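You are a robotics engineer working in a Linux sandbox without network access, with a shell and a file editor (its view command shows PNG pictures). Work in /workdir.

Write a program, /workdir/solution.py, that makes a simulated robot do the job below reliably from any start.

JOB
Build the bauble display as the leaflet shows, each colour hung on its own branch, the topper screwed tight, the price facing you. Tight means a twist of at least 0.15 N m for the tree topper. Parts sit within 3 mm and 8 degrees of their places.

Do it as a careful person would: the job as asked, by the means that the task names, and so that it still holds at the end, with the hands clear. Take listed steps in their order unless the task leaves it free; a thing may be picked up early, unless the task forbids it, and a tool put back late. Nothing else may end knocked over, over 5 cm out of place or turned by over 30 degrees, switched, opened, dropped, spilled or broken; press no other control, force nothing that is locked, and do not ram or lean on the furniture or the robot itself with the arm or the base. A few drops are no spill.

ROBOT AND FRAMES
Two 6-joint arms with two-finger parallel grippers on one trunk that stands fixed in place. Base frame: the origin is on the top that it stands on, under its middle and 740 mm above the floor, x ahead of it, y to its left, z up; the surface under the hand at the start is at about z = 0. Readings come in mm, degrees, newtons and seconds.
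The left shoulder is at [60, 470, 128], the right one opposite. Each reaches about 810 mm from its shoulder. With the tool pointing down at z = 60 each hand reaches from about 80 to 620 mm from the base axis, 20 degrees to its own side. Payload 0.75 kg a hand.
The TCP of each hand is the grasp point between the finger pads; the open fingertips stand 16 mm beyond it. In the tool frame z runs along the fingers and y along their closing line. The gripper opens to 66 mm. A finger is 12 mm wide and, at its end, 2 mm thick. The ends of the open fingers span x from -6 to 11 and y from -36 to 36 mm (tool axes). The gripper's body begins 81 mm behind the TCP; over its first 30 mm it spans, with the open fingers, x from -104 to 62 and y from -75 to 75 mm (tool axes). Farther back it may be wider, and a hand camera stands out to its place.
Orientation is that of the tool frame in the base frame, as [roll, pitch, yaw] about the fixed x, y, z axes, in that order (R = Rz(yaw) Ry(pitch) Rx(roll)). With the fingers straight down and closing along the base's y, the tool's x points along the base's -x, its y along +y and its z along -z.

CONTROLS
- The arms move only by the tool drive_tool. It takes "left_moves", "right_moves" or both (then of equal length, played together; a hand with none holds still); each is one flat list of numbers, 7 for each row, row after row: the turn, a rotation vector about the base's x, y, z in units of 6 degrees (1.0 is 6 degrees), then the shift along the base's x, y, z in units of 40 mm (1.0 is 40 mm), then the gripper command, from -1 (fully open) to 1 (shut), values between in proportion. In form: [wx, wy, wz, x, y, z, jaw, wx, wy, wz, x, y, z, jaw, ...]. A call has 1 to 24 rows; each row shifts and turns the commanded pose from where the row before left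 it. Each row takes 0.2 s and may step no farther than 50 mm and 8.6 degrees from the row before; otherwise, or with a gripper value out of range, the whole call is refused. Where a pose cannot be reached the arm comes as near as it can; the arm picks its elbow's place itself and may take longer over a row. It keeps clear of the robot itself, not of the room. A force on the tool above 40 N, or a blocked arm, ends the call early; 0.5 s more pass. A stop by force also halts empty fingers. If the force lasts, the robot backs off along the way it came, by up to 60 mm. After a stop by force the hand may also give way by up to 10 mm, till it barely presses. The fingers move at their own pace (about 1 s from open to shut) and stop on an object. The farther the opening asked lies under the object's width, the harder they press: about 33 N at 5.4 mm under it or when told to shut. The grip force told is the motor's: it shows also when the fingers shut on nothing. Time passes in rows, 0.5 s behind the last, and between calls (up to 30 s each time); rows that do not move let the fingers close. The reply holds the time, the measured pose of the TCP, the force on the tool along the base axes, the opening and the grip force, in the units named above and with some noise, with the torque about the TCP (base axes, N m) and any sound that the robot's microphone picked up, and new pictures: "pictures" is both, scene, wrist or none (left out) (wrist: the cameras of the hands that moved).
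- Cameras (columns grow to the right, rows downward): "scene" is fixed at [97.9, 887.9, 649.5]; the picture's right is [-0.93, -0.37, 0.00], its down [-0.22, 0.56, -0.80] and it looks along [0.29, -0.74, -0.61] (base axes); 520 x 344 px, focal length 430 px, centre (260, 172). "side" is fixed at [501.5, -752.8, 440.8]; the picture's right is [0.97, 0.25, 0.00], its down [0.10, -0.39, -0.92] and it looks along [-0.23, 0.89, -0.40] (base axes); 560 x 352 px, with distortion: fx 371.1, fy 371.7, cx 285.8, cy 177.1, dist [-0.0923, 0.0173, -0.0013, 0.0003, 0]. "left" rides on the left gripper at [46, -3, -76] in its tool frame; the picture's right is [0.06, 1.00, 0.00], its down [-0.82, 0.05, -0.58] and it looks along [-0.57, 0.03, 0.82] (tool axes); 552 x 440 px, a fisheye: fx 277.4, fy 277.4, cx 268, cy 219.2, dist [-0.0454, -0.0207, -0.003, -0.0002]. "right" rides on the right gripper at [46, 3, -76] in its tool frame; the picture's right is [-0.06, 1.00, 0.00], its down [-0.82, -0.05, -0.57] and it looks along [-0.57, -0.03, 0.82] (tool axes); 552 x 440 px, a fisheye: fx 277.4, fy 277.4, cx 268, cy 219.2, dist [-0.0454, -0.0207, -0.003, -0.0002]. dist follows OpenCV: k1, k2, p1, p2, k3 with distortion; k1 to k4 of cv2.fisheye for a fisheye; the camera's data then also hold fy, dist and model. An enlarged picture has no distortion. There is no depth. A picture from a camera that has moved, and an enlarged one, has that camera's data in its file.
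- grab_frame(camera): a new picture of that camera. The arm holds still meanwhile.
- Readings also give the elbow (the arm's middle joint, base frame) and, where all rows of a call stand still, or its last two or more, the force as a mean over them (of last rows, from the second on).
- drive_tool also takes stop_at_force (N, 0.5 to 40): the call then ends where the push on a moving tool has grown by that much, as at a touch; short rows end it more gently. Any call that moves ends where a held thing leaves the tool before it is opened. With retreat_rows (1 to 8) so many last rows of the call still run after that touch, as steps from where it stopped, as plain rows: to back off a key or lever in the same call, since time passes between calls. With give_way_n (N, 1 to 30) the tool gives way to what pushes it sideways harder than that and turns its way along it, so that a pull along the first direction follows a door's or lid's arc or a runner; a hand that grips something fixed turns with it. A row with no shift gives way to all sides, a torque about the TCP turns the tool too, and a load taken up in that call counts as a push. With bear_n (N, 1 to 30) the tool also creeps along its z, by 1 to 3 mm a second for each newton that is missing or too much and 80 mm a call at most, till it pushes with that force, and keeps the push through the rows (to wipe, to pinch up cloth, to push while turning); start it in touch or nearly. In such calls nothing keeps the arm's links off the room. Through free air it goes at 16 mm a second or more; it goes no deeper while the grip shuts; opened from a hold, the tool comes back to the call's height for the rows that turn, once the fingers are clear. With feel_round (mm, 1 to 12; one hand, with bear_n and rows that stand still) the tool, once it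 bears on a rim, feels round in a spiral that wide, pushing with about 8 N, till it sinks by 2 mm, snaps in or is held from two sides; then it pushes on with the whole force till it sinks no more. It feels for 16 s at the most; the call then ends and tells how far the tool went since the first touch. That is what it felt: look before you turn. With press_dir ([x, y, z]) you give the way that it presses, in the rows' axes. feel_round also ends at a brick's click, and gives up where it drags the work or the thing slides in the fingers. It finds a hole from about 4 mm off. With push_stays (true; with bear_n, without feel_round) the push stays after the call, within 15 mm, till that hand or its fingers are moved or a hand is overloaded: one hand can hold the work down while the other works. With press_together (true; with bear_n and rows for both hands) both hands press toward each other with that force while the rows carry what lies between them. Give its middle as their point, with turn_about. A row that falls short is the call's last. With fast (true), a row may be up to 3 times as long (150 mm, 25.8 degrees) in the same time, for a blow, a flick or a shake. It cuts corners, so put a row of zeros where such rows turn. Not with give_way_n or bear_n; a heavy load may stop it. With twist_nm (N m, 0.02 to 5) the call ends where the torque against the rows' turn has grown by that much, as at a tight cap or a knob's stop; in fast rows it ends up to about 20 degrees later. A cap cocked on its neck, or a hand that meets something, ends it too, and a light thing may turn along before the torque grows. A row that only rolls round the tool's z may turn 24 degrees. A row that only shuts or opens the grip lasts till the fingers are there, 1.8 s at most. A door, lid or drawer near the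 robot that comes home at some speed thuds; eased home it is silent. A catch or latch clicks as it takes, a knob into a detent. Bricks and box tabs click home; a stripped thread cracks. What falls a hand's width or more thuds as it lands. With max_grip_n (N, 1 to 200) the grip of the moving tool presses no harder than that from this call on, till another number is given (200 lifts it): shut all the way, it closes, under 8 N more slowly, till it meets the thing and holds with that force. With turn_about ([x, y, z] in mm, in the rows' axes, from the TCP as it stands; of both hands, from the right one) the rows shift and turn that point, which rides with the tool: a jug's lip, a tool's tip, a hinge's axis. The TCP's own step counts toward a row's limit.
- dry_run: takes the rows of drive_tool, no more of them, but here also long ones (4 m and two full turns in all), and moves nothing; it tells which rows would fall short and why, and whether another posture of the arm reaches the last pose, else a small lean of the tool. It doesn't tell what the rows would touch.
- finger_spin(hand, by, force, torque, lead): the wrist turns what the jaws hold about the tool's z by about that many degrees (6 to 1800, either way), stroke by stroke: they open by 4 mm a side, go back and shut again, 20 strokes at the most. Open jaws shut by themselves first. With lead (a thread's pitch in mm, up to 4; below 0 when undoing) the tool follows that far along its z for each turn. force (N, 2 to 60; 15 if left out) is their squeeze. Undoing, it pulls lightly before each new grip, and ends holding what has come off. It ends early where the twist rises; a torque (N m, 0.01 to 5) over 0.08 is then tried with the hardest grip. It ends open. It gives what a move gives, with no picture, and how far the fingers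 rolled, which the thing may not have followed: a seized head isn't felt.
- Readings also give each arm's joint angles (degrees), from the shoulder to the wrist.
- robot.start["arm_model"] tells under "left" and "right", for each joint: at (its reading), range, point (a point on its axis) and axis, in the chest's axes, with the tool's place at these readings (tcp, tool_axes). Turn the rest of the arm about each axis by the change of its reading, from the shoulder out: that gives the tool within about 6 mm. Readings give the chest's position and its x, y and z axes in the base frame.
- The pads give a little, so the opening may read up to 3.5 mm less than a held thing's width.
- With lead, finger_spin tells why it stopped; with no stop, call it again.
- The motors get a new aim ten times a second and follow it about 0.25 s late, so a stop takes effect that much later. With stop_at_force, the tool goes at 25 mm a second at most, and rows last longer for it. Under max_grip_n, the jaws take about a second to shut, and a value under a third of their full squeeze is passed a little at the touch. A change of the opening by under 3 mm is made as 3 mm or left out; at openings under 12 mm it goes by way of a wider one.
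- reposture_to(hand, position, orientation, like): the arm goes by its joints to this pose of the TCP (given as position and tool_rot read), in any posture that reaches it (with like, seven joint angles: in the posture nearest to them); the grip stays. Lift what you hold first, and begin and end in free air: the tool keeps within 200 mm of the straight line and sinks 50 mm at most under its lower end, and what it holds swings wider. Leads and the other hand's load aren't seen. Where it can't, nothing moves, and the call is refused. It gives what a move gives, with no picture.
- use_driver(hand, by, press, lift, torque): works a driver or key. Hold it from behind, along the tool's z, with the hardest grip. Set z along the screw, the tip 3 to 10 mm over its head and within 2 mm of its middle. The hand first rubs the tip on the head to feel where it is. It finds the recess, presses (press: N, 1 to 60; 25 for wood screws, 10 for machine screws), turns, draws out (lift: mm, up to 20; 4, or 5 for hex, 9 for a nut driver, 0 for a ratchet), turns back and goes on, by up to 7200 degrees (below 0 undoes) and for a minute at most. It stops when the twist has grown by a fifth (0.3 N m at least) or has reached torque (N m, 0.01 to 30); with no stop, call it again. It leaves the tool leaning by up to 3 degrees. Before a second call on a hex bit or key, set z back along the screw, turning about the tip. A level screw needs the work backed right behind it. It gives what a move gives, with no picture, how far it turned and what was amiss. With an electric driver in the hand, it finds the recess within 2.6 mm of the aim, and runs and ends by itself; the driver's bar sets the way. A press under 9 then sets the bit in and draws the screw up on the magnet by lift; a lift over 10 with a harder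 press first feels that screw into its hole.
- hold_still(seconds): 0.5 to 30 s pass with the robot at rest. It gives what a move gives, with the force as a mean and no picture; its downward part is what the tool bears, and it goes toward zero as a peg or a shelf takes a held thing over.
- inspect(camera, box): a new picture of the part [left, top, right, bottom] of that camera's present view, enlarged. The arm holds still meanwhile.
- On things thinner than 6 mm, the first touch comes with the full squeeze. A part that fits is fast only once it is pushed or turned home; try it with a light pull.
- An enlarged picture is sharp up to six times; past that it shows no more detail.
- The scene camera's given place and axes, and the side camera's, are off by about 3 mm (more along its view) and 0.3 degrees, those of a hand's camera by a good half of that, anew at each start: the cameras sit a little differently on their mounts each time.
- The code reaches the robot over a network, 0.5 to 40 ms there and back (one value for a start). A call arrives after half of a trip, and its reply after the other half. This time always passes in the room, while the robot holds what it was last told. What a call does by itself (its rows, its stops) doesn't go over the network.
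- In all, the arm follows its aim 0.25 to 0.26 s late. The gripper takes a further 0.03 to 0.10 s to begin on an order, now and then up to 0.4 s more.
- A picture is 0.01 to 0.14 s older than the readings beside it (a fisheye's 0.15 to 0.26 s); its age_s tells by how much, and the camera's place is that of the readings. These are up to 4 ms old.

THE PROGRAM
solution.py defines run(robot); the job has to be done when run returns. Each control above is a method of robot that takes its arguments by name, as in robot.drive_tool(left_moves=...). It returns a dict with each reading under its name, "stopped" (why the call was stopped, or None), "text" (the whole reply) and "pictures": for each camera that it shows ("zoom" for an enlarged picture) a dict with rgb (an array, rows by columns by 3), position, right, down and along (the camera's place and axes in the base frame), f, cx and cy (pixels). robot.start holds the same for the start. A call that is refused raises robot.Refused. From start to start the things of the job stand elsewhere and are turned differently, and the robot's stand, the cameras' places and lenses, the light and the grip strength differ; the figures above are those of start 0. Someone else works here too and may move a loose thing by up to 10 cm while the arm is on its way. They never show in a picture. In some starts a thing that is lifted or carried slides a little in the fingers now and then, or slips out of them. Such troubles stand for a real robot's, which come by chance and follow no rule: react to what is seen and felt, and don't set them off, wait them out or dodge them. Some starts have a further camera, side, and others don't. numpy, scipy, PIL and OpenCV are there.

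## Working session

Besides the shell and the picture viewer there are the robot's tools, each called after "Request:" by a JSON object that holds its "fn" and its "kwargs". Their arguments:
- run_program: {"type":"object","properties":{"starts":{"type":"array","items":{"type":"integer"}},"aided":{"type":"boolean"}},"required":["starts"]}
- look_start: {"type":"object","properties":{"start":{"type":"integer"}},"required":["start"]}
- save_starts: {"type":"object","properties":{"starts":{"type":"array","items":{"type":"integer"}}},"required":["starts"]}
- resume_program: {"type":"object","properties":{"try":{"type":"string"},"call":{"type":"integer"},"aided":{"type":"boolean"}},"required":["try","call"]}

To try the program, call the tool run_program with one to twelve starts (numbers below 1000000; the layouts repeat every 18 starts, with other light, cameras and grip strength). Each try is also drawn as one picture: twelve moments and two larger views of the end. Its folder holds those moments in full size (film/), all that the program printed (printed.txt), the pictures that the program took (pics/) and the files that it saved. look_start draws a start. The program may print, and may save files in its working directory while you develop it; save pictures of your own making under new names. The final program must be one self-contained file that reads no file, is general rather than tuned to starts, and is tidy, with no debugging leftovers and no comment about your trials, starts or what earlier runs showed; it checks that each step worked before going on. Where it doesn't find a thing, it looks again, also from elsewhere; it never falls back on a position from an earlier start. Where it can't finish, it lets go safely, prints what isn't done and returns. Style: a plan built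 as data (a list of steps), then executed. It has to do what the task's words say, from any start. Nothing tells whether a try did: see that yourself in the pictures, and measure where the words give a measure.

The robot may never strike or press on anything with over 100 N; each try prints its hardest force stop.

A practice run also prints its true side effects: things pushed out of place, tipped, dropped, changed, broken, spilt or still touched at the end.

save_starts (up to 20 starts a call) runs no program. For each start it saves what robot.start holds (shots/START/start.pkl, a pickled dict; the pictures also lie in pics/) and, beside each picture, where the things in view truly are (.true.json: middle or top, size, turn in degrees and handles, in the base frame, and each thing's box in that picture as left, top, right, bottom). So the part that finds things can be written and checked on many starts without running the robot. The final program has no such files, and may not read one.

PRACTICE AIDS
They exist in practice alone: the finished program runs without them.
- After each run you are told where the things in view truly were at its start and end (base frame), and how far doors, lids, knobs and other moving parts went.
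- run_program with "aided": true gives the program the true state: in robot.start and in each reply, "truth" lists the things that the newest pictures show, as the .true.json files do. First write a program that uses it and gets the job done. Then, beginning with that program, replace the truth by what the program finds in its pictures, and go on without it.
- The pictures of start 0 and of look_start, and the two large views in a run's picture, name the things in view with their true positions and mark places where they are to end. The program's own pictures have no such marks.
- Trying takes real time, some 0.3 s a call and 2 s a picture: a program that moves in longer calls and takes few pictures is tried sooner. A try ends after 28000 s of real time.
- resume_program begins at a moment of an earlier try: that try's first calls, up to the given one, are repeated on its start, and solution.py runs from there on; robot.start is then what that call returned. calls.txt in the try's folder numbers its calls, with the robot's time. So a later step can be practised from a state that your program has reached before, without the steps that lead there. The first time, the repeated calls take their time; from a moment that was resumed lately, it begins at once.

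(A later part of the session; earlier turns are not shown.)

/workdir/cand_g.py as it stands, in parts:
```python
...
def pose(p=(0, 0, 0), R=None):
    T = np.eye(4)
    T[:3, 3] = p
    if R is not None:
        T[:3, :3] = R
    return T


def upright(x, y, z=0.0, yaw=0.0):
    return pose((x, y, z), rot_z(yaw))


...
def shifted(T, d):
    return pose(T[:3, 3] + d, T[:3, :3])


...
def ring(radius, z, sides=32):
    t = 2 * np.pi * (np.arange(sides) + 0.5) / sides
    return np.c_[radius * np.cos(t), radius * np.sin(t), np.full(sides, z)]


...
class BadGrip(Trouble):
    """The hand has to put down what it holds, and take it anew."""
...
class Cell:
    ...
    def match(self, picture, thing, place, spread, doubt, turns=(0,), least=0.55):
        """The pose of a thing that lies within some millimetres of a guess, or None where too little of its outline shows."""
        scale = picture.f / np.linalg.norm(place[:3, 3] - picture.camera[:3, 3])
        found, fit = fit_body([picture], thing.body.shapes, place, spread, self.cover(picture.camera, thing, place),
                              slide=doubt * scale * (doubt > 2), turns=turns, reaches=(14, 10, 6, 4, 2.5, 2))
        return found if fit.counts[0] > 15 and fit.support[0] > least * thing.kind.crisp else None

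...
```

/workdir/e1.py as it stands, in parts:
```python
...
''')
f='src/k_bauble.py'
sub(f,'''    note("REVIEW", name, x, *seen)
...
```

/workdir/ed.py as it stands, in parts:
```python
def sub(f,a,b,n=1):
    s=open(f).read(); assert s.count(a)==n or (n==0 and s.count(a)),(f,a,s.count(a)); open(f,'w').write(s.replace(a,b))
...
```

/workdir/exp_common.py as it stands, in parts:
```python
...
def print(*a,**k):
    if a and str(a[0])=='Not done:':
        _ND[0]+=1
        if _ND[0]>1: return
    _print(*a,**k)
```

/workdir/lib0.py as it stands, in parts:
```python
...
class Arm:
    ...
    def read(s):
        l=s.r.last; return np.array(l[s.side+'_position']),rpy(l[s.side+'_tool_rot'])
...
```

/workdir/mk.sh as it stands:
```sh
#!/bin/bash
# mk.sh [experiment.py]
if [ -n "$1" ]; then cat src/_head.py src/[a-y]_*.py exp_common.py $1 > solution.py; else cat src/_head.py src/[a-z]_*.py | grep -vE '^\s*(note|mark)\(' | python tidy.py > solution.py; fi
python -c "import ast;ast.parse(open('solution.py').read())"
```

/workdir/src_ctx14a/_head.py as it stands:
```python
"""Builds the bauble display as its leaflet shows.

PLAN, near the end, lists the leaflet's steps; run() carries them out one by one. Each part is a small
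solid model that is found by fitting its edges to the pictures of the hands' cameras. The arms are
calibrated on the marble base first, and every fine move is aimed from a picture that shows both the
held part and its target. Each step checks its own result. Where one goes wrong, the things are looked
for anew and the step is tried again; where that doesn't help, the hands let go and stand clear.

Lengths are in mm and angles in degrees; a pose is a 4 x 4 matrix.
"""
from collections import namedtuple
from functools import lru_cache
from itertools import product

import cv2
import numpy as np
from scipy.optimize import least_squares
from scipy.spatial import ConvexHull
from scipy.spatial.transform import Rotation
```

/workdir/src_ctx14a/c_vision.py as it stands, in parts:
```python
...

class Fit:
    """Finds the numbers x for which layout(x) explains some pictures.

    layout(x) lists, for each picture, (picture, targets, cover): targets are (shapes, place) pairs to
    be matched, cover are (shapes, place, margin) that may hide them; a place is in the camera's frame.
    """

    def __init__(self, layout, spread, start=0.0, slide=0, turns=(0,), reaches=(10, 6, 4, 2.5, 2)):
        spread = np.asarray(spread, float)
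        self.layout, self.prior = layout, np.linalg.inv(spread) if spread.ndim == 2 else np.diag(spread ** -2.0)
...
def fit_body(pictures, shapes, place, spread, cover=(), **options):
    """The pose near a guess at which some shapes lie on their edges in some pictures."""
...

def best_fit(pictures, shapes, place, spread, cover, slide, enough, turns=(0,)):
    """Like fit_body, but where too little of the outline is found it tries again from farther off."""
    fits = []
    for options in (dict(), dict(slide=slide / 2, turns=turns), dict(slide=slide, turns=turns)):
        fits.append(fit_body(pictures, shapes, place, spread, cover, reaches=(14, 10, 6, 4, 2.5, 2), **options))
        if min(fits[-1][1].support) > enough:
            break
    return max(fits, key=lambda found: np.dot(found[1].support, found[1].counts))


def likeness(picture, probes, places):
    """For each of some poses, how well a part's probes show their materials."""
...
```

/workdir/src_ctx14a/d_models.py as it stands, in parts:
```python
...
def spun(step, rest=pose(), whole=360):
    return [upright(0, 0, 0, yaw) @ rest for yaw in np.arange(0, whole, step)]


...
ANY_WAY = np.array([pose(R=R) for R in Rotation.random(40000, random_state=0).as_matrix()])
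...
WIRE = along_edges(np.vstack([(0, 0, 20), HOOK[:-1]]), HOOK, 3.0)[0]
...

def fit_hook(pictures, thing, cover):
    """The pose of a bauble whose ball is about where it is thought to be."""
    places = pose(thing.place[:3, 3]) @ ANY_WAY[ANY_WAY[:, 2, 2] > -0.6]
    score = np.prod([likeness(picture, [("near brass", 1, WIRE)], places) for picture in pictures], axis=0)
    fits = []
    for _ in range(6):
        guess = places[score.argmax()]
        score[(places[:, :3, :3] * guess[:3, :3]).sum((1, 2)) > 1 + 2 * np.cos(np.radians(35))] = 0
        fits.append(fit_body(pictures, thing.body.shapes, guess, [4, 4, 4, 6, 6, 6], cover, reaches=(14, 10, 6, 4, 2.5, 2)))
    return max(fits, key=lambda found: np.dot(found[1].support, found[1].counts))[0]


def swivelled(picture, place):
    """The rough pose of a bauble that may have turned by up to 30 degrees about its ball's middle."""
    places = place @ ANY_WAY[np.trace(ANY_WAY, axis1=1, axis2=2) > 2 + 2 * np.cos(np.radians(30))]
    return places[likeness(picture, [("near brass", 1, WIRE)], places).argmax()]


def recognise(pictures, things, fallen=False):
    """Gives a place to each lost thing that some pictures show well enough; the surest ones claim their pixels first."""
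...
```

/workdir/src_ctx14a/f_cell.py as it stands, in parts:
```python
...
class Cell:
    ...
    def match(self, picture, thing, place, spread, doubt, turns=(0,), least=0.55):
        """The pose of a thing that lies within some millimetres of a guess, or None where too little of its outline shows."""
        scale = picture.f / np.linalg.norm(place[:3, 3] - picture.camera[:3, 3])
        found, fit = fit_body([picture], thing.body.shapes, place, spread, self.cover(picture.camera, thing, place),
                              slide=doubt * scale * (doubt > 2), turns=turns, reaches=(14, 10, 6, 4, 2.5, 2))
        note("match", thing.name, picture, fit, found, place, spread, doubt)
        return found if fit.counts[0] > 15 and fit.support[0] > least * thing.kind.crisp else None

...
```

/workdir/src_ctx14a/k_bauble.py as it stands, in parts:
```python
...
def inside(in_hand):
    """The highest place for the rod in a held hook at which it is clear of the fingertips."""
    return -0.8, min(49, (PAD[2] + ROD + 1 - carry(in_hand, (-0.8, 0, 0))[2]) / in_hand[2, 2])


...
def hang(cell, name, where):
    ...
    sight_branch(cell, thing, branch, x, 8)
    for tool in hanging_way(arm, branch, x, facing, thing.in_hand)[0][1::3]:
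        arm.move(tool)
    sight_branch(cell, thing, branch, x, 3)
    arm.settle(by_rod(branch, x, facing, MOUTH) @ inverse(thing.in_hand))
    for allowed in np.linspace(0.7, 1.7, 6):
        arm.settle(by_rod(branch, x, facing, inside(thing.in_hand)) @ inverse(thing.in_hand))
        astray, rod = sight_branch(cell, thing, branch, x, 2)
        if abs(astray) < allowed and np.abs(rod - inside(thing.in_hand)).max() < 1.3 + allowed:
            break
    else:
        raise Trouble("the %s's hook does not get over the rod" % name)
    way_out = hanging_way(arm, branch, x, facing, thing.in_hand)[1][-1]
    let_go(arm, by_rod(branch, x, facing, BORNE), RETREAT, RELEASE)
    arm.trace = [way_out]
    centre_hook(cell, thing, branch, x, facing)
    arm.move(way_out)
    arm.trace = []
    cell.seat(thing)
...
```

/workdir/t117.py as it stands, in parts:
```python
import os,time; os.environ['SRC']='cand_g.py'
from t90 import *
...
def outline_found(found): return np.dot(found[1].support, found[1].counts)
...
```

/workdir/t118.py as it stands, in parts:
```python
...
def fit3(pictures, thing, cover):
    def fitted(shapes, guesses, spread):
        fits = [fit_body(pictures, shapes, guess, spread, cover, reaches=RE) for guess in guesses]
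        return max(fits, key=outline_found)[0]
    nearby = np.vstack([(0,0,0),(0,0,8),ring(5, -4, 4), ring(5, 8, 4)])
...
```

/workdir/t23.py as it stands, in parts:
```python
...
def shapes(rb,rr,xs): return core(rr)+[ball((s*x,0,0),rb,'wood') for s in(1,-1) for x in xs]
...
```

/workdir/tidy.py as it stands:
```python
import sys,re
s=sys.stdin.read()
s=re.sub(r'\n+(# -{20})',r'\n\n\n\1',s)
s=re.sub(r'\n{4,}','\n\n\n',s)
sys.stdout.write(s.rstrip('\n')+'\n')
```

```bash
cd /workdir && cat src/e_arm.py
```

```text
# ---------------------------------------------------------------- the room

class Trouble(Exception):
    """Something did not go as it should."""


class BadGrip(Trouble):
    """The hand has to put down what it holds, and take it anew."""

    def __init__(self, arm, fault="does not sit well"):
        super().__init__("the %s in the %s hand %s" % (arm.held.name, arm.side, fault))


class Lost(Trouble):
    """A thing has been looked for everywhere in vain."""


# A ValueError comes from a fit to a picture that shows too little.
MISHAPS = (Trouble, ValueError)


class Room:
    """What an arm has to keep clear of: a floor, large bodies with flat faces, and a cloud."""

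    def __init__(self, floor, slabs, clouds):
        self.floor, self.slabs = floor, slabs
        self.cloud = np.vstack(clouds + [body.cloud_at(place) for body, place in slabs])

    def gaps(self, body, place):
        """The distances of a body from the floor and from all else."""
        own = body.cloud_at(place)
        return (own[:, 2] - own[:, 3]).min() - self.floor, min(body.gap(place, self.cloud), *(slab.gap(at, own) for slab, at in self.slabs))


PEDESTAL = Rod((0, 0, 0), (0, 0, 120), 72).cloud(20)


def limbs(side, q):
    points = chain(side, q)[1]
    return [Rod(points[1], points[2], 50), Rod(points[2], points[3], 38)]


def gaps(side, q, room, width, load=None):
    """The room to spare round each piece of an arm in a posture; load is a body with its pose in the hand."""
    tool, links = forward(side, q), limbs(side, q)
    own = np.vstack([PEDESTAL + [*SHOULDER[side][:2], 0, 0], links[0].cloud(20)])
    found = [*room.gaps(fingers(round(width)), tool), *np.subtract(room.gaps(PALM, tool), 5), PALM.gap(tool, own)]
    found += [(link.distance(room.cloud[:, :3]) - room.cloud[:, 3]).min() - 15 for link in links]
    if load:
        found += [*room.gaps(load[0], tool @ load[1]), load[0].gap(tool @ load[1], own)]
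    return np.array(found)


def sweep(side, a, b):
    """About how far the hand's farthest point goes between two postures."""
    d = difference(forward(side, b), forward(side, a))
    return max(np.linalg.norm(d[:3]) + 2.6 * np.linalg.norm(d[3:]), 3 * np.abs(b - a).max())


class Route:
    """Finds postures that lead from a start to a goal. The room to spare has to grow with the distance from them, up to a margin."""

    def __init__(self, side, start, goal, room_at, margin, growth):
        self.side, self.start, self.goal, self.room_at, self.margin, self.growth = side, start, goal, room_at, margin, growth
        self.ends, self.dice = [(end, room_at(end) - 1.5) for end in (start, goal)], np.random.default_rng(0)

    def clear(self, q):
        needed = [np.minimum(spare + 0.3 * far, max(spare.min(), 2) + self.growth * far)
                  for end, spare in self.ends for far in [sweep(self.side, end, q)]]
        return np.all(self.room_at(q) >= np.minimum(self.margin, np.minimum(*needed)))

    def free(self, *way):
        steps = np.vstack([np.linspace(a, b, 2 + int(sweep(self.side, a, b) / 14))[1:] for a, b in zip(way, way[1:])])
        return all(map(self.clear, steps[np.argsort(np.arange(len(steps)) * 0.618 % 1)]))

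    def stray(self, near, size, drift):
        """A posture at random round another one, or None."""
        q = joints_for(self.side, nudged(forward(self.side, near), size * self.dice.normal([*drift, 0, 0, 0], [40, 40, 40, 8, 8, 8])), near)
        return q if to_limits(q) > 4 and q[2] > JOINT_LOW[2] + 10 else None

    def branch(self, tree, q):
        for way in sorted(tree, key=lambda way: np.abs(way[-1] - q) @ [6, 6, 6, 3, 3, 2])[:2]:
            if self.free(way[-1], q):
                tree.append(way + [q])
                return tree[-1]

    def find(self, rise):
        """A way, found by growing a tree from each end, toward the shoulder and upward, or None."""
        if self.free(self.start, self.goal):
            return [self.start, self.goal]
        trees = [[self.start]], [[self.goal]]
        for k in range(700):
            near = self.start + (self.goal - self.start) * self.dice.choice([0, 1, self.dice.random()])
            drift = 25 * unit(SHOULDER[self.side] - forward(self.side, near)[:3, 3]) + [0, 0, rise]
            q = self.stray(near, 0.3 + self.dice.random() * min(3, k / 25), drift)
            ways = [self.branch(tree, q) for tree in trees] if q is not None and self.room_at(q).min() > self.margin / 2 else [None]
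            if all(ways):
                return self.pruned(ways[0] + ways[1][-2::-1])

    def cost(self, *way):
        """Grows with a way's length, and with the height from which a load would fall."""
        return sum(sweep(self.side, a, b) * max(130, forward(self.side, q)[2, 3]) ** 2 for a, b in zip(way, way[1:]) for q in (a, b))

    def pruned(self, way):
        for i in range(len(way) - 2, 0, -1):
            if self.cost(way[i - 1], way[i + 1]) < 1.15 * self.cost(*way[i - 1:i + 2]) and self.free(way[i - 1], way[i + 1]):
                del way[i]
        return way

    def lowered(self, way):
        """A shorter and lower way, found by trying small changes."""
        way = [q for a, b in zip(way, way[1:]) for q in (a, (a + b) / 2)] + way[-1:]
        for size, i in product(np.linspace(1, 0.3, 50), range(1, len(way) - 1)):
            before, now, after = way[i - 1:i + 2]
            q = self.stray(now + self.dice.random() * 0.25 * (before + after - 2 * now), size, (0, 0, 0))
            if q is not None and self.cost(before, q, after) < 0.98 * self.cost(before, now, after) and self.free(before, q, after):
                way[i] = q
        return self.pruned(way)


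# ---------------------------------------------------------------- an arm with its camera

class Arm:
    """Poses here are true ones: the joints' readings are corrected by calibrated offsets."""

    def __init__(self, cell, side):
        self.cell, self.side = cell, side
        self.offsets, self.views, self.opening, self.trace = np.zeros(6), [], WIDEST, []
        self.held, self.grip, self.taken, self.pinch = None, None, pose(), 0.0
        self.read = read_joints(side, cell.reply)
        self.trail = Trail(side)
        self.aim = self.trail.aim(self.read)
        start = cell.reply["pictures"][side]
        self.tint = table_tint(start["rgb"])
        self.lens = Picture(start, self.tint)
        self.mount = self.seen_mount = self.told_mount = inverse(forward(side, self.read)) @ self.lens.camera

    @property
    def q(self):
        return self.read + self.offsets

    @property
    def tool(self):
        return forward(self.side, self.q)

    @property
    def width(self):
        return self.cell.reply[self.side + "_grip_width"]

    @property
    def load(self):
        return self.held and (self.held.body, self.held.in_hand)

    def cloud(self):
        return np.vstack([PALM.cloud_at(self.tool), fingers(round(self.width)).cloud_at(self.tool)] +
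                         [limb.cloud(20) for limb in limbs(self.side, self.q)])

    def posture(self, tool, near=None):
        q = joints_for(self.side, tool, near)
        return q if to_limits(q) > 0 else None

    def spare(self, tools, room, width, load=None):
        """The least room round the arm, and in its joints, in some poses of its tool."""
        least = np.inf
        for q in map(self.posture, tools):
            if q is None or least < -20:
                return -99.0
            least = min(least, gaps(self.side, q, room, width, load).min(), 4 * to_limits(q) - 4)
        return least

    def drive(self, aims, rest=0, **options):
        """Plays commanded poses as rows. Tells whether they ran to their end."""
        jaw = 1 - 2 * float(np.clip(self.opening, 0, WIDEST)) / WIDEST
        aims = list(aims) + [aims[-1] if aims else self.aim] * rest
        for first in range(0, len(aims), 24):
            part = [self.aim] + aims[first:first + 24]
            steps = [difference(b, a) for a, b in zip(part, part[1:])]
            rows = [float(x) for d in steps for x in (*d[3:] / 6, *d[:3] / 40, jaw)]
            reply = self.cell.call("drive_tool", **{self.side + "_moves": rows}, **options)
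            short = any("out of reach" in key for key in reply)
            self.aim = self.trail.aim(self.read) if short else forward(self.side, self.read) if reply["stopped"] else part[-1]
            if self.held and self.width < self.pinch / 2:
                raise Trouble("the %s has slipped out of the %s hand" % (self.held.name, self.side))
            if short or reply["stopped"]:
                note("STOP", short, reply["stopped"])
                self.trail.age(0, 1000)
                return False
        return True

    def follow(self, postures, stride=30.0, rest=0, free=True, **options):
        """Goes through postures, commanding ahead of each joint by its friction and its sag.

        In free air, the miss at the end tells where the command really lies.
        """
        aims, start, here, step = [], self.q, self.q, np.zeros(6)
        for q in postures:
            step = q - here
            self.trail.push = np.where(np.abs(step) > 0.04, np.sign(step), self.trail.push)
            for between in np.linspace(here, q, 1 + int(np.ceil(sweep(self.side, here, q) / stride + 1e-6)))[1:]:
                aim, last = self.trail.aim(between - self.offsets), (aims or [self.aim])[-1]
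                d = difference(aim, last)
                count = int(max(np.linalg.norm(d[:3]) / 48, np.linalg.norm(d[3:]) / 8.4)) + 1
                aims += [nudged(last, d * (k + 1) / count) for k in range(count)]
            here = q
        arrived = self.drive(aims, rest, **options)
        moved = np.abs(self.q - start)
        self.trail.age(moved.max(), 1)
        if arrived and free:
            self.trail.learn(self.read, self.aim, np.abs(step) > np.where(moved > 0.12, 0.04, 0.25))
        return arrived

    def straight(self, start, end, near):
        """Postures along a straight line of the tool, or None where it leaves the arm's reach."""
        d, postures = difference(end, start), []
        for t in np.linspace(0, 1, 2 + int(np.linalg.norm(d * [1, 1, 1, 2, 2, 2]) / 20))[1:]:
            near = self.posture(nudged(start, d * t), near)
            if near is None:
                return None
            postures.append(near)
        return postures

    def move(self, tool, stride=12.0, **options):
        postures = self.straight(self.tool, tool, self.q)
        if postures is None:
            raise Trouble("a place is out of the %s hand's reach" % self.side)
        self.trace.append(self.tool)
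        return self.follow(postures, stride, **options)

    def retrace(self):
        """Backs out of close quarters by the way that the hand came in."""
        for tool in self.trace[::-1]:
            self.move(tool, 8, free=False)
        self.trace = []

    def settle(self, tool, point=PAD, within=np.inf):
        """Creeps up to a pose in free air, so that no joint has to turn back, and mends a small miss at a point of the hand."""
        way = difference(self.tool, tool)
        left = np.linalg.norm(way[:3])
        for short in [d for d in (7, 3) if left > d + 3]:
            self.move(nudged(tool, way * short / left), 6)
        for _ in range(4):
            self.move(tool, 6)
            miss = carry(tool, point) - carry(self.tool, point)
            if not within < np.linalg.norm(miss) < 8:
                break
        return miss

    def travel(self, tool, room):
        """Goes to a pose by a way that keeps clear of everything."""
        goal = self.posture(tool)
        if goal is None:
            raise Trouble("a place is out of the %s hand's reach" % self.side)
        width = max(self.width, self.opening)
        for margin, growth in ((20, 0.12), (14, 0.05), (8, 0.02)):
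            route = Route(self.side, self.q, goal, lambda q: gaps(self.side, q, room, width, self.load), margin, growth)
            way = self.held and route.find(8) or route.find(35)
            if way:
                break
        else:
            raise Trouble("there is no free way for the %s hand" % self.side)
        note("TIGHT WAY", margin) if margin < 20 else None
        self.trace = []
        if self.held and len(way) > 2:
            way = route.lowered(way)
        for q in way[1:]:
            ease = q + (self.q - q) * min(1, 15 / (sweep(self.side, self.q, q) + 1e-6))
            if not self.follow([ease, (ease + q) / 2, q], 40):
                raise Trouble("the %s hand was stopped on its way" % self.side)

    def open_to(self, width):
        self.opening = width
        self.drive([], 1)

    def close(self, force=200):
        self.opening = 0.0
        self.drive([], 1, max_grip_n=force)
        self.drive([], 2)
        self.pinch = self.width

    def pinches(self):
        """Whether the opening suits the grip; the pads give a little."""
        return -5.5 < self.width - self.grip.span < 2.5 and self.width >= self.pinch / 2

    def release(self, place, opening=None):
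        """Opens the hand on what it holds, which is then at some place, or lost."""
        self.held.place, self.held.in_hand, self.held = place, None, None
        self.open_to(opening or self.grip.opening)

    def view(self, point, distance, azimuth, tilt, above=0.1):
        """The tool's pose from which its camera has a point ahead, a little clear of the fingers."""
        R = pointing(azimuth, tilt)
        camera = pose(R=R) @ self.mount
        return pose(point - camera[:3, 3] - distance * unit(camera[:3, 2] - above * camera[:3, 1]), R)

    def zoom(self, points, margin=15):
        """An enlarged picture that takes in some points of the room, once the arm has come to rest."""
        self.cell.call("hold_still", seconds=0.7)
        uv = self.lens.project(carry(inverse(self.tool @ self.mount), points))
        low = np.clip(uv.min(0) - margin, 0, self.lens.size - 60)
        high = np.clip(uv.max(0) + margin, low + 60, self.lens.size)
        data = self.cell.call("inspect", camera=self.side, box=[int(x) for x in (*low, *high)])["pictures"]["zoom"]
        self.read = joints_for(self.side, camera_pose(data) @ inverse(self.told_mount), self.read)
        return Picture(data, self.tint, self.tool @ self.mount, [(fingers(round(self.width + 1)).shapes, inverse(self.mount), 1.0)])

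    def calibrate_mount(self):
        """Finds where the camera sits from where it sees the open fingertips."""
        tips = fingertips(self.width)
        picture = self.zoom(carry(self.tool, np.vstack([tip.corners for tip in tips])))
        fit = Fit(lambda x: [(picture, [(tips, inverse(shifted(self.told_mount, x)))], [])], [2.5] * 3, slide=30)
        if fit.support[0] > 0.2:
            self.mount = self.seen_mount = shifted(self.told_mount, fit.x)

    def misses(self, base):
        """How far, in units of their doubt, the arm's views of the base lie from a place of it."""
        return np.ravel([weights @ difference(camera @ inverse(forward(self.side, read + self.offsets) @ self.mount) @ base, seen)
                         for read, camera, seen, weights in self.views])
```

```bash
cd /workdir && sed -n 55,90p src/i_tag.py; grep -l "1485 MISS" runs/*/notes.txt; python - <<'EOF'
import glob,re,numpy as np,collections
cnt=collections.defaultdict(list)
for f in sorted(glob.glob('/workdir/runs/0[456]*/notes.txt')):
    L=open(f).read().splitlines()
    for k,l in enumerate(L):
        m=re.match(r'\d+ match (.*) pic\d+ sup (\S+)/(\d+)',l)
        if m and float(m.group(2))>0.33: cnt[m.group(1).split()[-1]+(' last' if k+2<len(L) and ('mark s1' == L[k+2][-7:] or 'mark s1'==L[k+1][-7:]) else '')].append(int(m.group(3)))
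for k,v in cnt.items(): print(k,len(v),sorted(v)[:14],np.median(v))
EOF
```

```text
    arm = cell.left

    def onward(thing, grip):
        end = np.sign(grip.tool[0, 3])
        tools = [cell.base @ seat @ pose((0, 0, z), rot_x(tip) @ rot_y(tip * end)) @ grip.tool for z, tip in ((3, 0), (3, 7), (20, 7))]
        tools += [place @ grip.tool for place in beside_slot(cell.base, seat, end)]
        gap = arm.spare(tools + [backed(tools[0], 45)], cell.room(arm, [thing]), grip.opening)
        return min(gap, 12) / (1 + strain(arm, tools[0]) / 8)

    thing = fetch(cell, name, onward)
    end, thing.goal = np.sign(arm.grip.tool[0, 3]), seat
    for inward, across in ((4, 1.2), (4, 2.5), (6, 0)):
        base = sight_slot(cell, seat, end)
        if feel_into_slot(arm, base @ seat, end, inward, across):
            break
        arm.move(shifted(arm.tool, [0, 0, 18]), 4, free=False)
    else:
        raise Trouble("the price tag does not go into its slot")
    let_go(arm, base @ seat)
    miss = cell.miss_of(thing, seat)
    note("tag", miss)
    if miss is None or abs(miss[2]) > 2.5 or np.linalg.norm(miss[3:]) > 5:
        raise Trouble("the price tag does not stand well in its slot")
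    cell.seat(thing)
runs/068_start15887/notes.txt
tag 310 [92, 98, 107, 112, 120, 120, 123, 123, 123, 124, 124, 124, 124, 126] 170.5
tag last 51 [306, 307, 311, 311, 314, 316, 316, 318, 323, 323, 323, 324, 324, 326] 334.0
sleeve 1328 [82, 82, 83, 84, 84, 84, 84, 84, 85, 85, 85, 85, 85, 85] 163.0
branch 5596 [27, 54, 56, 61, 63, 64, 66, 67, 67, 67, 68, 69, 70, 70] 215.0
topper 1277 [141, 141, 144, 144, 148, 149, 149, 152, 152, 153, 153, 153, 154, 154] 202.0
bauble 4495 [64, 64, 64, 64, 65, 65, 65, 65, 65, 65, 65, 66, 66, 66] 207.0
```

```bash
cd /workdir && export OMP_NUM_THREADS=1 OPENBLAS_NUM_THREADS=1 && python - <<'EOF'
from ed import sub
s=open('src/d_models.py').read()
a=s.index('def fit_hook'); b=s.index('def swivelled')
s=s[:a]+'''def fit_hook(pictures, thing, cover):
    """The pose of a bauble whose ball is about where it is thought to be. A hook looks much like its own reverse, so all turns are tried."""
    def best(shapes, guesses, spread):
        return max((fit_body(pictures, shapes, guess, spread, cover, reaches=FAR_REACHES) for guess in guesses), key=outline_found)[0]

    nearby = np.vstack([(0, 0, 0), (0, 0, 8), ring(5, -4, 4), ring(5, 8, 4)])
    place = best(thing.body.shapes[:1], [shifted(thing.place, by) for by in nearby], [6, 6, 6, 1, 1, 1])
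    for _ in range(2):
        places, guesses = pose(place[:3, 3]) @ ANY_WAY[ANY_WAY[:, 2, 2] > -0.6], [place]
        score = np.prod([likeness(picture, [("near brass", 1, WIRE)], places) for picture in pictures], axis=0)
        for _ in range(6):
            guesses.append(places[score.argmax()])
            score[(places[:, :3, :3] * guesses[-1][:3, :3]).sum((1, 2)) > 1 + 2 * np.cos(np.radians(35))] = 0
        place = best(thing.body.shapes, guesses, [4, 4, 4, 6, 6, 6])
        place = best(thing.body.shapes, place @ spun(45), [4, 4, 4, 6, 6, 6])
    return place


'''+s[b:]
open('src/d_models.py','w').write(s)
sub('src/c_vision.py','''def best_fit(pictures''','''def outline_found(placed):
    """How many points of its outline a body's fit has found."""
    return np.dot(placed[1].support, placed[1].counts)


def best_fit(pictures''')
sub('src/c_vision.py','key=lambda found: np.dot(found[1].support, found[1].counts))','key=outline_found)')
sub('src/c_vision.py','''class Fit:
''','''# How many pixels from an outline its edges are looked for, round after round, where the guess is rough.
FAR_REACHES = (14, 10, 6, 4, 2.5, 2)


class Fit:
''')
sub('src/f_cell.py','fit.counts[0] > 15','fit.counts[0] > 45')
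sub('src/k_bauble.py','''        if abs(astray) < allowed and np.abs(rod - inside(thing.in_hand)).max() < 1.3 + allowed:
            break
''','''        short = np.abs(rod - inside(thing.in_hand)).max()
        if short > 8:
            raise BadGrip(arm, "meets the rod with its hook")
        if abs(astray) < allowed and short < 1.3 + allowed:
            break
''')
EOF
sed -i 's/reaches=(14, 10, 6, 4, 2.5, 2)/reaches=FAR_REACHES/' src/*.py; grep -n "FAR_REACHES" src/*.py | cut -c1-190; ./mk.sh; python lint.py; cat res.py drop2.py; grep -n "mark s17\|mark s16\|DROP" runs/068_start15887/notes.txt
```

```text
src/c_vision.py:203:FAR_REACHES = (14, 10, 6, 4, 2.5, 2)
src/c_vision.py:274:        fits.append(fit_body(pictures, shapes, place, spread, cover, reaches=FAR_REACHES, **options))
src/d_models.py:200:        return max((fit_body(pictures, shapes, guess, spread, cover, reaches=FAR_REACHES) for guess in guesses), key=outline_found)[0]
src/f_cell.py:126:                             slide=70, turns=range(-6, 7, 3), reaches=FAR_REACHES)
src/f_cell.py:268:                              slide=doubt * scale * (doubt > 2), turns=turns, reaches=FAR_REACHES)
unused def run
unused in hides {'margin', 'eye'}
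unused in cloud {'spacing'}
attrs never read set()
undefined set()
lines 2409 longest 141 over 140: 1
RES=('049_start3533','s7'); UPTO=11
def run(robot):
    robot=Rec(robot)
    try:
        c=restore(robot,*RES); n=0 if RES[1]=='ready' else int(RES[1][1:])
        if n==0: c.leaflet = pose((max(0, c.loose("price tag")[0].place[0, 3] + 40 - LEAFLET.low[0]), 0, 0))
        del PLAN[UPTO:]; build(c,list(PLAN[n:]))
    except Exception: print(traceback.format_exc()[-700:])
    finally: save(robot)
DROPPED=set(); SEEN=[]; ARMED=[0]; CHOSEN=[]; DICE=[None]
_tr=Arm.travel; _dr=Arm.drive
def _drop(s):
    DROPPED.add(s.held); ARMED[0]=0; note('DROP',s.held.name,(s.tool@s.held.in_hand)[:3,3])
    s.opening=s.grip.opening; _dr(s,[],3); s.opening=0; _dr(s,[],1); _dr(s,[],3)
def travel(s,tool,room):
    if s.held and isinstance(s.held.kind,Bauble) and s.held not in SEEN: SEEN.append(s.held)
    ARMED[0]=bool(s.held in SEEN and SEEN.index(s.held) in CHOSEN and s.held not in DROPPED)
    _tr(s,tool,room)
    if ARMED[0]: _drop(s)
def drive(s,aims,rest=0,**o):
    if ARMED[0] and len(aims)>3 and DICE[0].random()<0.6:
        _dr(s,aims[:DICE[0].integers(2,len(aims))]); _drop(s)
    return _dr(s,aims,rest,**o)
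Arm.travel=travel; Arm.drive=drive
def run(robot):
    DICE[0]=np.random.default_rng(int(robot.start['pictures']['scene']['rgb'].sum())); CHOSEN.extend(DICE[0].choice(10,3,replace=False))
    robot=Rec(robot)
    try: build(Cell(robot),list(PLAN))
    except Exception: print(traceback.format_exc()[-700:])
    finally: save(robot)
323:967 == mark s16
330:988 DROP gold bauble [223.2 188.7 126.6]
359:1055 == mark s17
443:1266 DROP blue bauble [295.0 441.3 59.0]
525:1472 DROP pink bauble [405.1 389.7 100.4]
```

```bash
cd /workdir && export OMP_NUM_THREADS=1 OPENBLAS_NUM_THREADS=1 && python - <<'EOF'
from ed import sub
sub('src/d_models.py','''"""The pose of a bauble whose ball is about where it is thought to be. A hook looks much like its own reverse, so all turns are tried."""''','''"""The pose of a bauble whose ball is about where it is thought to be. A hook looks much like its reverse, so all turns are tried."""''')
old=open('cand_g.py').read(); a=old.index('def fit_hook'); b=old.index('def swivelled')
open('res3.py','w').write("RES=('068_start15887','s17'); UPTO=20\n_new=fit_hook\n"+old[a:b].replace('def fit_hook','def _old')+'''
MET=[0]
_bg=BadGrip.__init__
def _b(s,*a): MET[0]=1; _bg(s,*a)
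BadGrip.__init__=_b
def fit_hook(*a): return (_new if MET[0] else _old)(*a)
'''+open('res.py').read().split('\n',1)[1])
EOF
./mk.sh; python lint.py | tail -1; cp solution.py cand_h.py; ./mk.sh res3.py
```

```text
lines 2409 longest 140 over 140: 0
```

Request:
{"fn": "resume_program", "kwargs": {"try": "068_start15887", "call": 1055}}

```text
start 15887: the program ran to its end; ended at 1690 s after 130 calls; force stops 0; side effects: none; picture: runs/069_start15887/film.png
truly, at the start (base frame, mm): marble base middle [350.0, 154.0, 141.0], turned -104.0 degrees; long sleeve middle [442.0, 31.0, 38.0], turned -97.0 degrees; longest branch middle [278.0, -204.0, 7.0], turned 2.0 degrees; hooked bauble middle [232.0, 492.0, 47.0], turned -91.0 degrees; hooked bauble middle [290.0, 431.0, 47.0], turned -91.0 degrees; hooked bauble middle [288.0, 371.0, 47.0], turned -91.0 degrees; hooked bauble middle [411.0, 487.0, 47.0], turned -91.0 degrees; short sleeve middle [202.0, 145.0, 18.0], turned -81.0 degrees; long branch middle [348.0, -158.0, 7.0], turned 0.0 degrees; hooked bauble middle [228.0, 372.0, 47.0], turned -91.0 degrees; hooked bauble middle [352.0, 489.0, 47.0], turned -91.0 degrees; short sleeve middle [210.0, 93.0, 18.0], turned -115.0 degrees; short branch middle [364.0, -93.0, 7.0], turned -1.0 degrees; hooked bauble middle [292.0, 491.0, 47.0], turned -91.0 degrees; hooked bauble middle [348.0, 369.0, 47.0], turned -91.0 degrees; short sleeve middle [232.0, 272.0, 18.0], turned -126.0 degrees
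truly, at the end (base frame, mm): marble base middle [339.0, 151.0, 141.0], turned -114.0 degrees; long sleeve middle [339.0, 151.0, 68.0], turned -109.0 degrees; longest branch middle [339.0, 151.0, 112.0], turned 65.0 degrees; hooked bauble middle [366.0, 209.0, 78.0], turned -28.0 degrees; hooked bauble middle [312.0, 92.0, 78.0], turned -22.0 degrees; hooked bauble middle [390.0, 261.0, 78.0], turned -25.0 degrees; hooked bauble middle [288.0, 40.0, 78.0], turned -25.0 degrees; short sleeve middle [338.0, 151.0, 187.0], turned -121.0 degrees; long branch middle [339.0, 151.0, 162.0], turned 155.0 degrees; hooked bauble middle [428.0, 109.0, 128.0], turned -115.0 degrees; hooked bauble middle [250.0, 193.0, 128.0], turned -115.0 degrees; short sleeve middle [338.0, 151.0, 237.0], turned -161.0 degrees; short branch middle [339.0, 151.0, 212.0], turned -117.0 degrees; hooked bauble middle [292.0, 490.0, 47.0], turned -91.0 degrees; hooked bauble middle [349.0, 369.0, 47.0], turned -91.0 degrees; short sleeve middle [339.0, 151.0, 137.0], turned 118.0 degrees
```

```bash
cd /workdir && cat runs/069_start15887/printed.txt; cut -c1-120 runs/069_start15887/notes.txt | grep -v " match " | head -50
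```

```text
1055 == mark ready
1071 take gold bauble [-0.7 -0.2 0.1] 38.4
1074 dry l gold bauble [237.0 372.0] 85 1
1089 FOUND gold bauble [241.2 366.4 23.9] 0.0
1095 study pic7,8 [239.4 367.6 23.3] 12.2
1108 take gold bauble [0.6 -0.8 1.0] 38.2
1111 dry l gold bauble [237.0 372.0] 98 2
1125 FOUND gold bauble [240.6 365.3 24.7] 0.0
1131 study pic14,15 [238.0 370.0 29.2] 13.3
1145 take gold bauble [-0.3 -0.2 0.6] 1.0
1148 dry go 10 -90
1148 outward 0.0
1153 rod -33.2 [14.0 37.0]
1157 rod -0.1 [17.8 36.2]
1163 rod -0.6 [-1.0 45.6]
1167 hung -0.5 [-0.2 -0.6 -1.0] -90
1168 == mark s18
1174 hung -0.7 [-0.1 -0.6 -2.9] 90.0
1174 REVIEW red bauble 65 -0.7 -2.9
1174 == mark s19
1180 hung 0.1 [0.0 -0.7 2.1] 90.0
1180 REVIEW red bauble -65 0.1 2.1
1180 == mark s20
```

```bash
cd /workdir && python - <<'EOF'
open('res3.py','w').write("RES=('068_start15887','s17'); UPTO=20\n_new=fit_hook\n"+'''
MET=[0]
_bg=BadGrip.__init__
def _b(s,*a): MET[0]=1; _bg(s,*a)
BadGrip.__init__=_b
def fit_hook(*a): return _new(*a) @ upright(0,0,0,0 if MET[0] else 180)
'''+open('res.py').read().split('\n',1)[1])
EOF
./mk.sh res3.py
```

```text
(no output)
```

Request:
{"fn": "resume_program", "kwargs": {"try": "068_start15887", "call": 1055}}

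```text
start 15887: the program ran to its end; ended at 1756 s after 173 calls; force stops 0; side effects: none; picture: runs/070_start15887/film.png
truly, at the start (base frame, mm): marble base middle [350.0, 154.0, 141.0], turned -104.0 degrees; long sleeve middle [442.0, 31.0, 38.0], turned -97.0 degrees; longest branch middle [278.0, -204.0, 7.0], turned 2.0 degrees; hooked bauble middle [232.0, 492.0, 47.0], turned -91.0 degrees; hooked bauble middle [290.0, 431.0, 47.0], turned -91.0 degrees; hooked bauble middle [288.0, 371.0, 47.0], turned -91.0 degrees; hooked bauble middle [411.0, 487.0, 47.0], turned -91.0 degrees; short sleeve middle [202.0, 145.0, 18.0], turned -81.0 degrees; long branch middle [348.0, -158.0, 7.0], turned 0.0 degrees; hooked bauble middle [228.0, 372.0, 47.0], turned -91.0 degrees; hooked bauble middle [352.0, 489.0, 47.0], turned -91.0 degrees; short sleeve middle [210.0, 93.0, 18.0], turned -115.0 degrees; short branch middle [364.0, -93.0, 7.0], turned -1.0 degrees; hooked bauble middle [292.0, 491.0, 47.0], turned -91.0 degrees; hooked bauble middle [348.0, 369.0, 47.0], turned -91.0 degrees; short sleeve middle [232.0, 272.0, 18.0], turned -126.0 degrees
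truly, at the end (base frame, mm): marble base middle [339.0, 151.0, 141.0], turned -114.0 degrees; long sleeve middle [339.0, 151.0, 68.0], turned -108.0 degrees; longest branch middle [339.0, 151.0, 112.0], turned 65.0 degrees; hooked bauble middle [366.0, 209.0, 78.0], turned -27.0 degrees; hooked bauble middle [312.0, 92.0, 78.0], turned -22.0 degrees; hooked bauble middle [389.0, 262.0, 78.0], turned -25.0 degrees; hooked bauble middle [288.0, 39.0, 78.0], turned -24.0 degrees; short sleeve middle [338.0, 151.0, 187.0], turned -121.0 degrees; long branch middle [339.0, 151.0, 162.0], turned 155.0 degrees; hooked bauble middle [427.0, 110.0, 128.0], turned -114.0 degrees; hooked bauble middle [250.0, 192.0, 128.0], turned -115.0 degrees; short sleeve middle [338.0, 151.0, 237.0], turned -161.0 degrees; short branch middle [339.0, 151.0, 212.0], turned -116.0 degrees; hooked bauble middle [292.0, 490.0, 47.0], turned -91.0 degrees; hooked bauble middle [349.0, 369.0, 47.0], turned -91.0 degrees; short sleeve middle [339.0, 151.0, 137.0], turned 118.0 degrees
hang a gold bauble on the long branch, 98 mm from the post: the gold bauble in the left hand meets the rod with its hook
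```

```bash
cd /workdir && cat runs/070_start15887/printed.txt; cut -c1-120 runs/070_start15887/notes.txt | grep -v " match " | head -80
```

```text
hang a gold bauble on the long branch, 98 mm from the post: the gold bauble in the left hand meets the rod with its hook
1055 == mark ready
1071 take gold bauble [-0.4 -0.0 0.4] 38.4
1074 dry l gold bauble [237.0 372.0] 86 1
1090 FOUND gold bauble [241.6 365.8 25.3] 0.0
1096 study pic7,8 [237.9 372.6 28.2] 10.7
1110 take gold bauble [-0.9 -0.3 0.2] 1.0
1113 dry go 9 -90
1113 outward 0.0
1120 rod -32.0 [16.0 37.8]
1124 rod -0.8 [15.6 35.8]
1132 rod 1.0 [10.1 36.2]
1132 TROUBLE the gold bauble in the left hand meets the rod with its hook 
1142 base in sup 0.22/60 [444.6 -122.7] -126.1
1143 base in sup 0.78/60 [337.3 154.6] -114.9
1149 view base pic17 sup 0.95/39 [0.3 -0.0 0.0 -0.0 -0.0 0.1]
1149 dry l gold bauble [237.0 372.0] 85 1
1163 FOUND gold bauble [239.8 374.8 26.9] 0.0
1169 study pic20,21 [237.8 372.6 28.3] 3.7
1183 take gold bauble [-0.8 -1.5 0.2] 1.0
1186 dry go 9 -90
1186 outward 0.0
1193 rod -33.2 [13.5 36.4]
1197 rod -0.7 [17.0 34.6]
1203 rod -0.9 [-0.8 43.7]
1206 rod 0.3 [-0.9 43.1]
1210 hung 0.3 [-0.1 0.1 -0.6] -90
1211 == mark s18
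1217 hung -0.6 [0.5 0.3 -2.2] 90.0
1217 REVIEW red bauble 65 -0.6 -2.2
1217 == mark s19
1223 hung 0.0 [0.3 -0.8 2.1] 90.0
1223 REVIEW red bauble -65 0.0 2.1
1223 == mark s20
```

```bash
cd /workdir && ./mk.sh && python lint.py && cp solution.py final_g.py && cp -r src src_ctx15a && grep -nE "note\(|mark\(|pickle|open\(|traceback|truth|start [0-9]|DROP|debug" solution.py; head -32 solution.py; python -c "
s=[17009,17118,17227,17336,17445,17554,17663,17772,17881,17990,18099,18208]; print([x%18 for x in s])"
```

```text
unused def run
unused in hides {'eye', 'margin'}
unused in cloud {'spacing'}
attrs never read set()
undefined set()
lines 2409 longest 140 over 140: 0
"""Builds the bauble display as its leaflet shows.

PLAN, near the end, lists the leaflet's steps; run() carries them out one by one. Each part is a small
solid model that is found by fitting its edges to the pictures of the hands' cameras. The arms are
calibrated on the marble base first, and every fine move is aimed from a picture that shows both the
held part and its target. Each step checks its own result. Where one goes wrong, the things are looked
for anew and the step is tried again; where that doesn't help, the hands let go and stand clear.

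Lengths are in mm and angles in degrees; a pose is a 4 x 4 matrix.
"""
from collections import namedtuple
from functools import lru_cache
from itertools import product

import cv2
import numpy as np
from scipy.optimize import least_squares
from scipy.spatial import ConvexHull
from scipy.spatial.transform import Rotation


# ---------------------------------------------------------------- poses

def turn(vector):
    """Rotation matrix of a rotation vector in degrees."""
    return cv2.Rodrigues(np.radians(np.asarray(vector, float)))[0]


def turn_vector(R):
    return np.degrees(Rotation.from_matrix(R).as_rotvec())


[17, 0, 1, 2, 3, 4, 5, 6, 7, 8, 9, 10]
```

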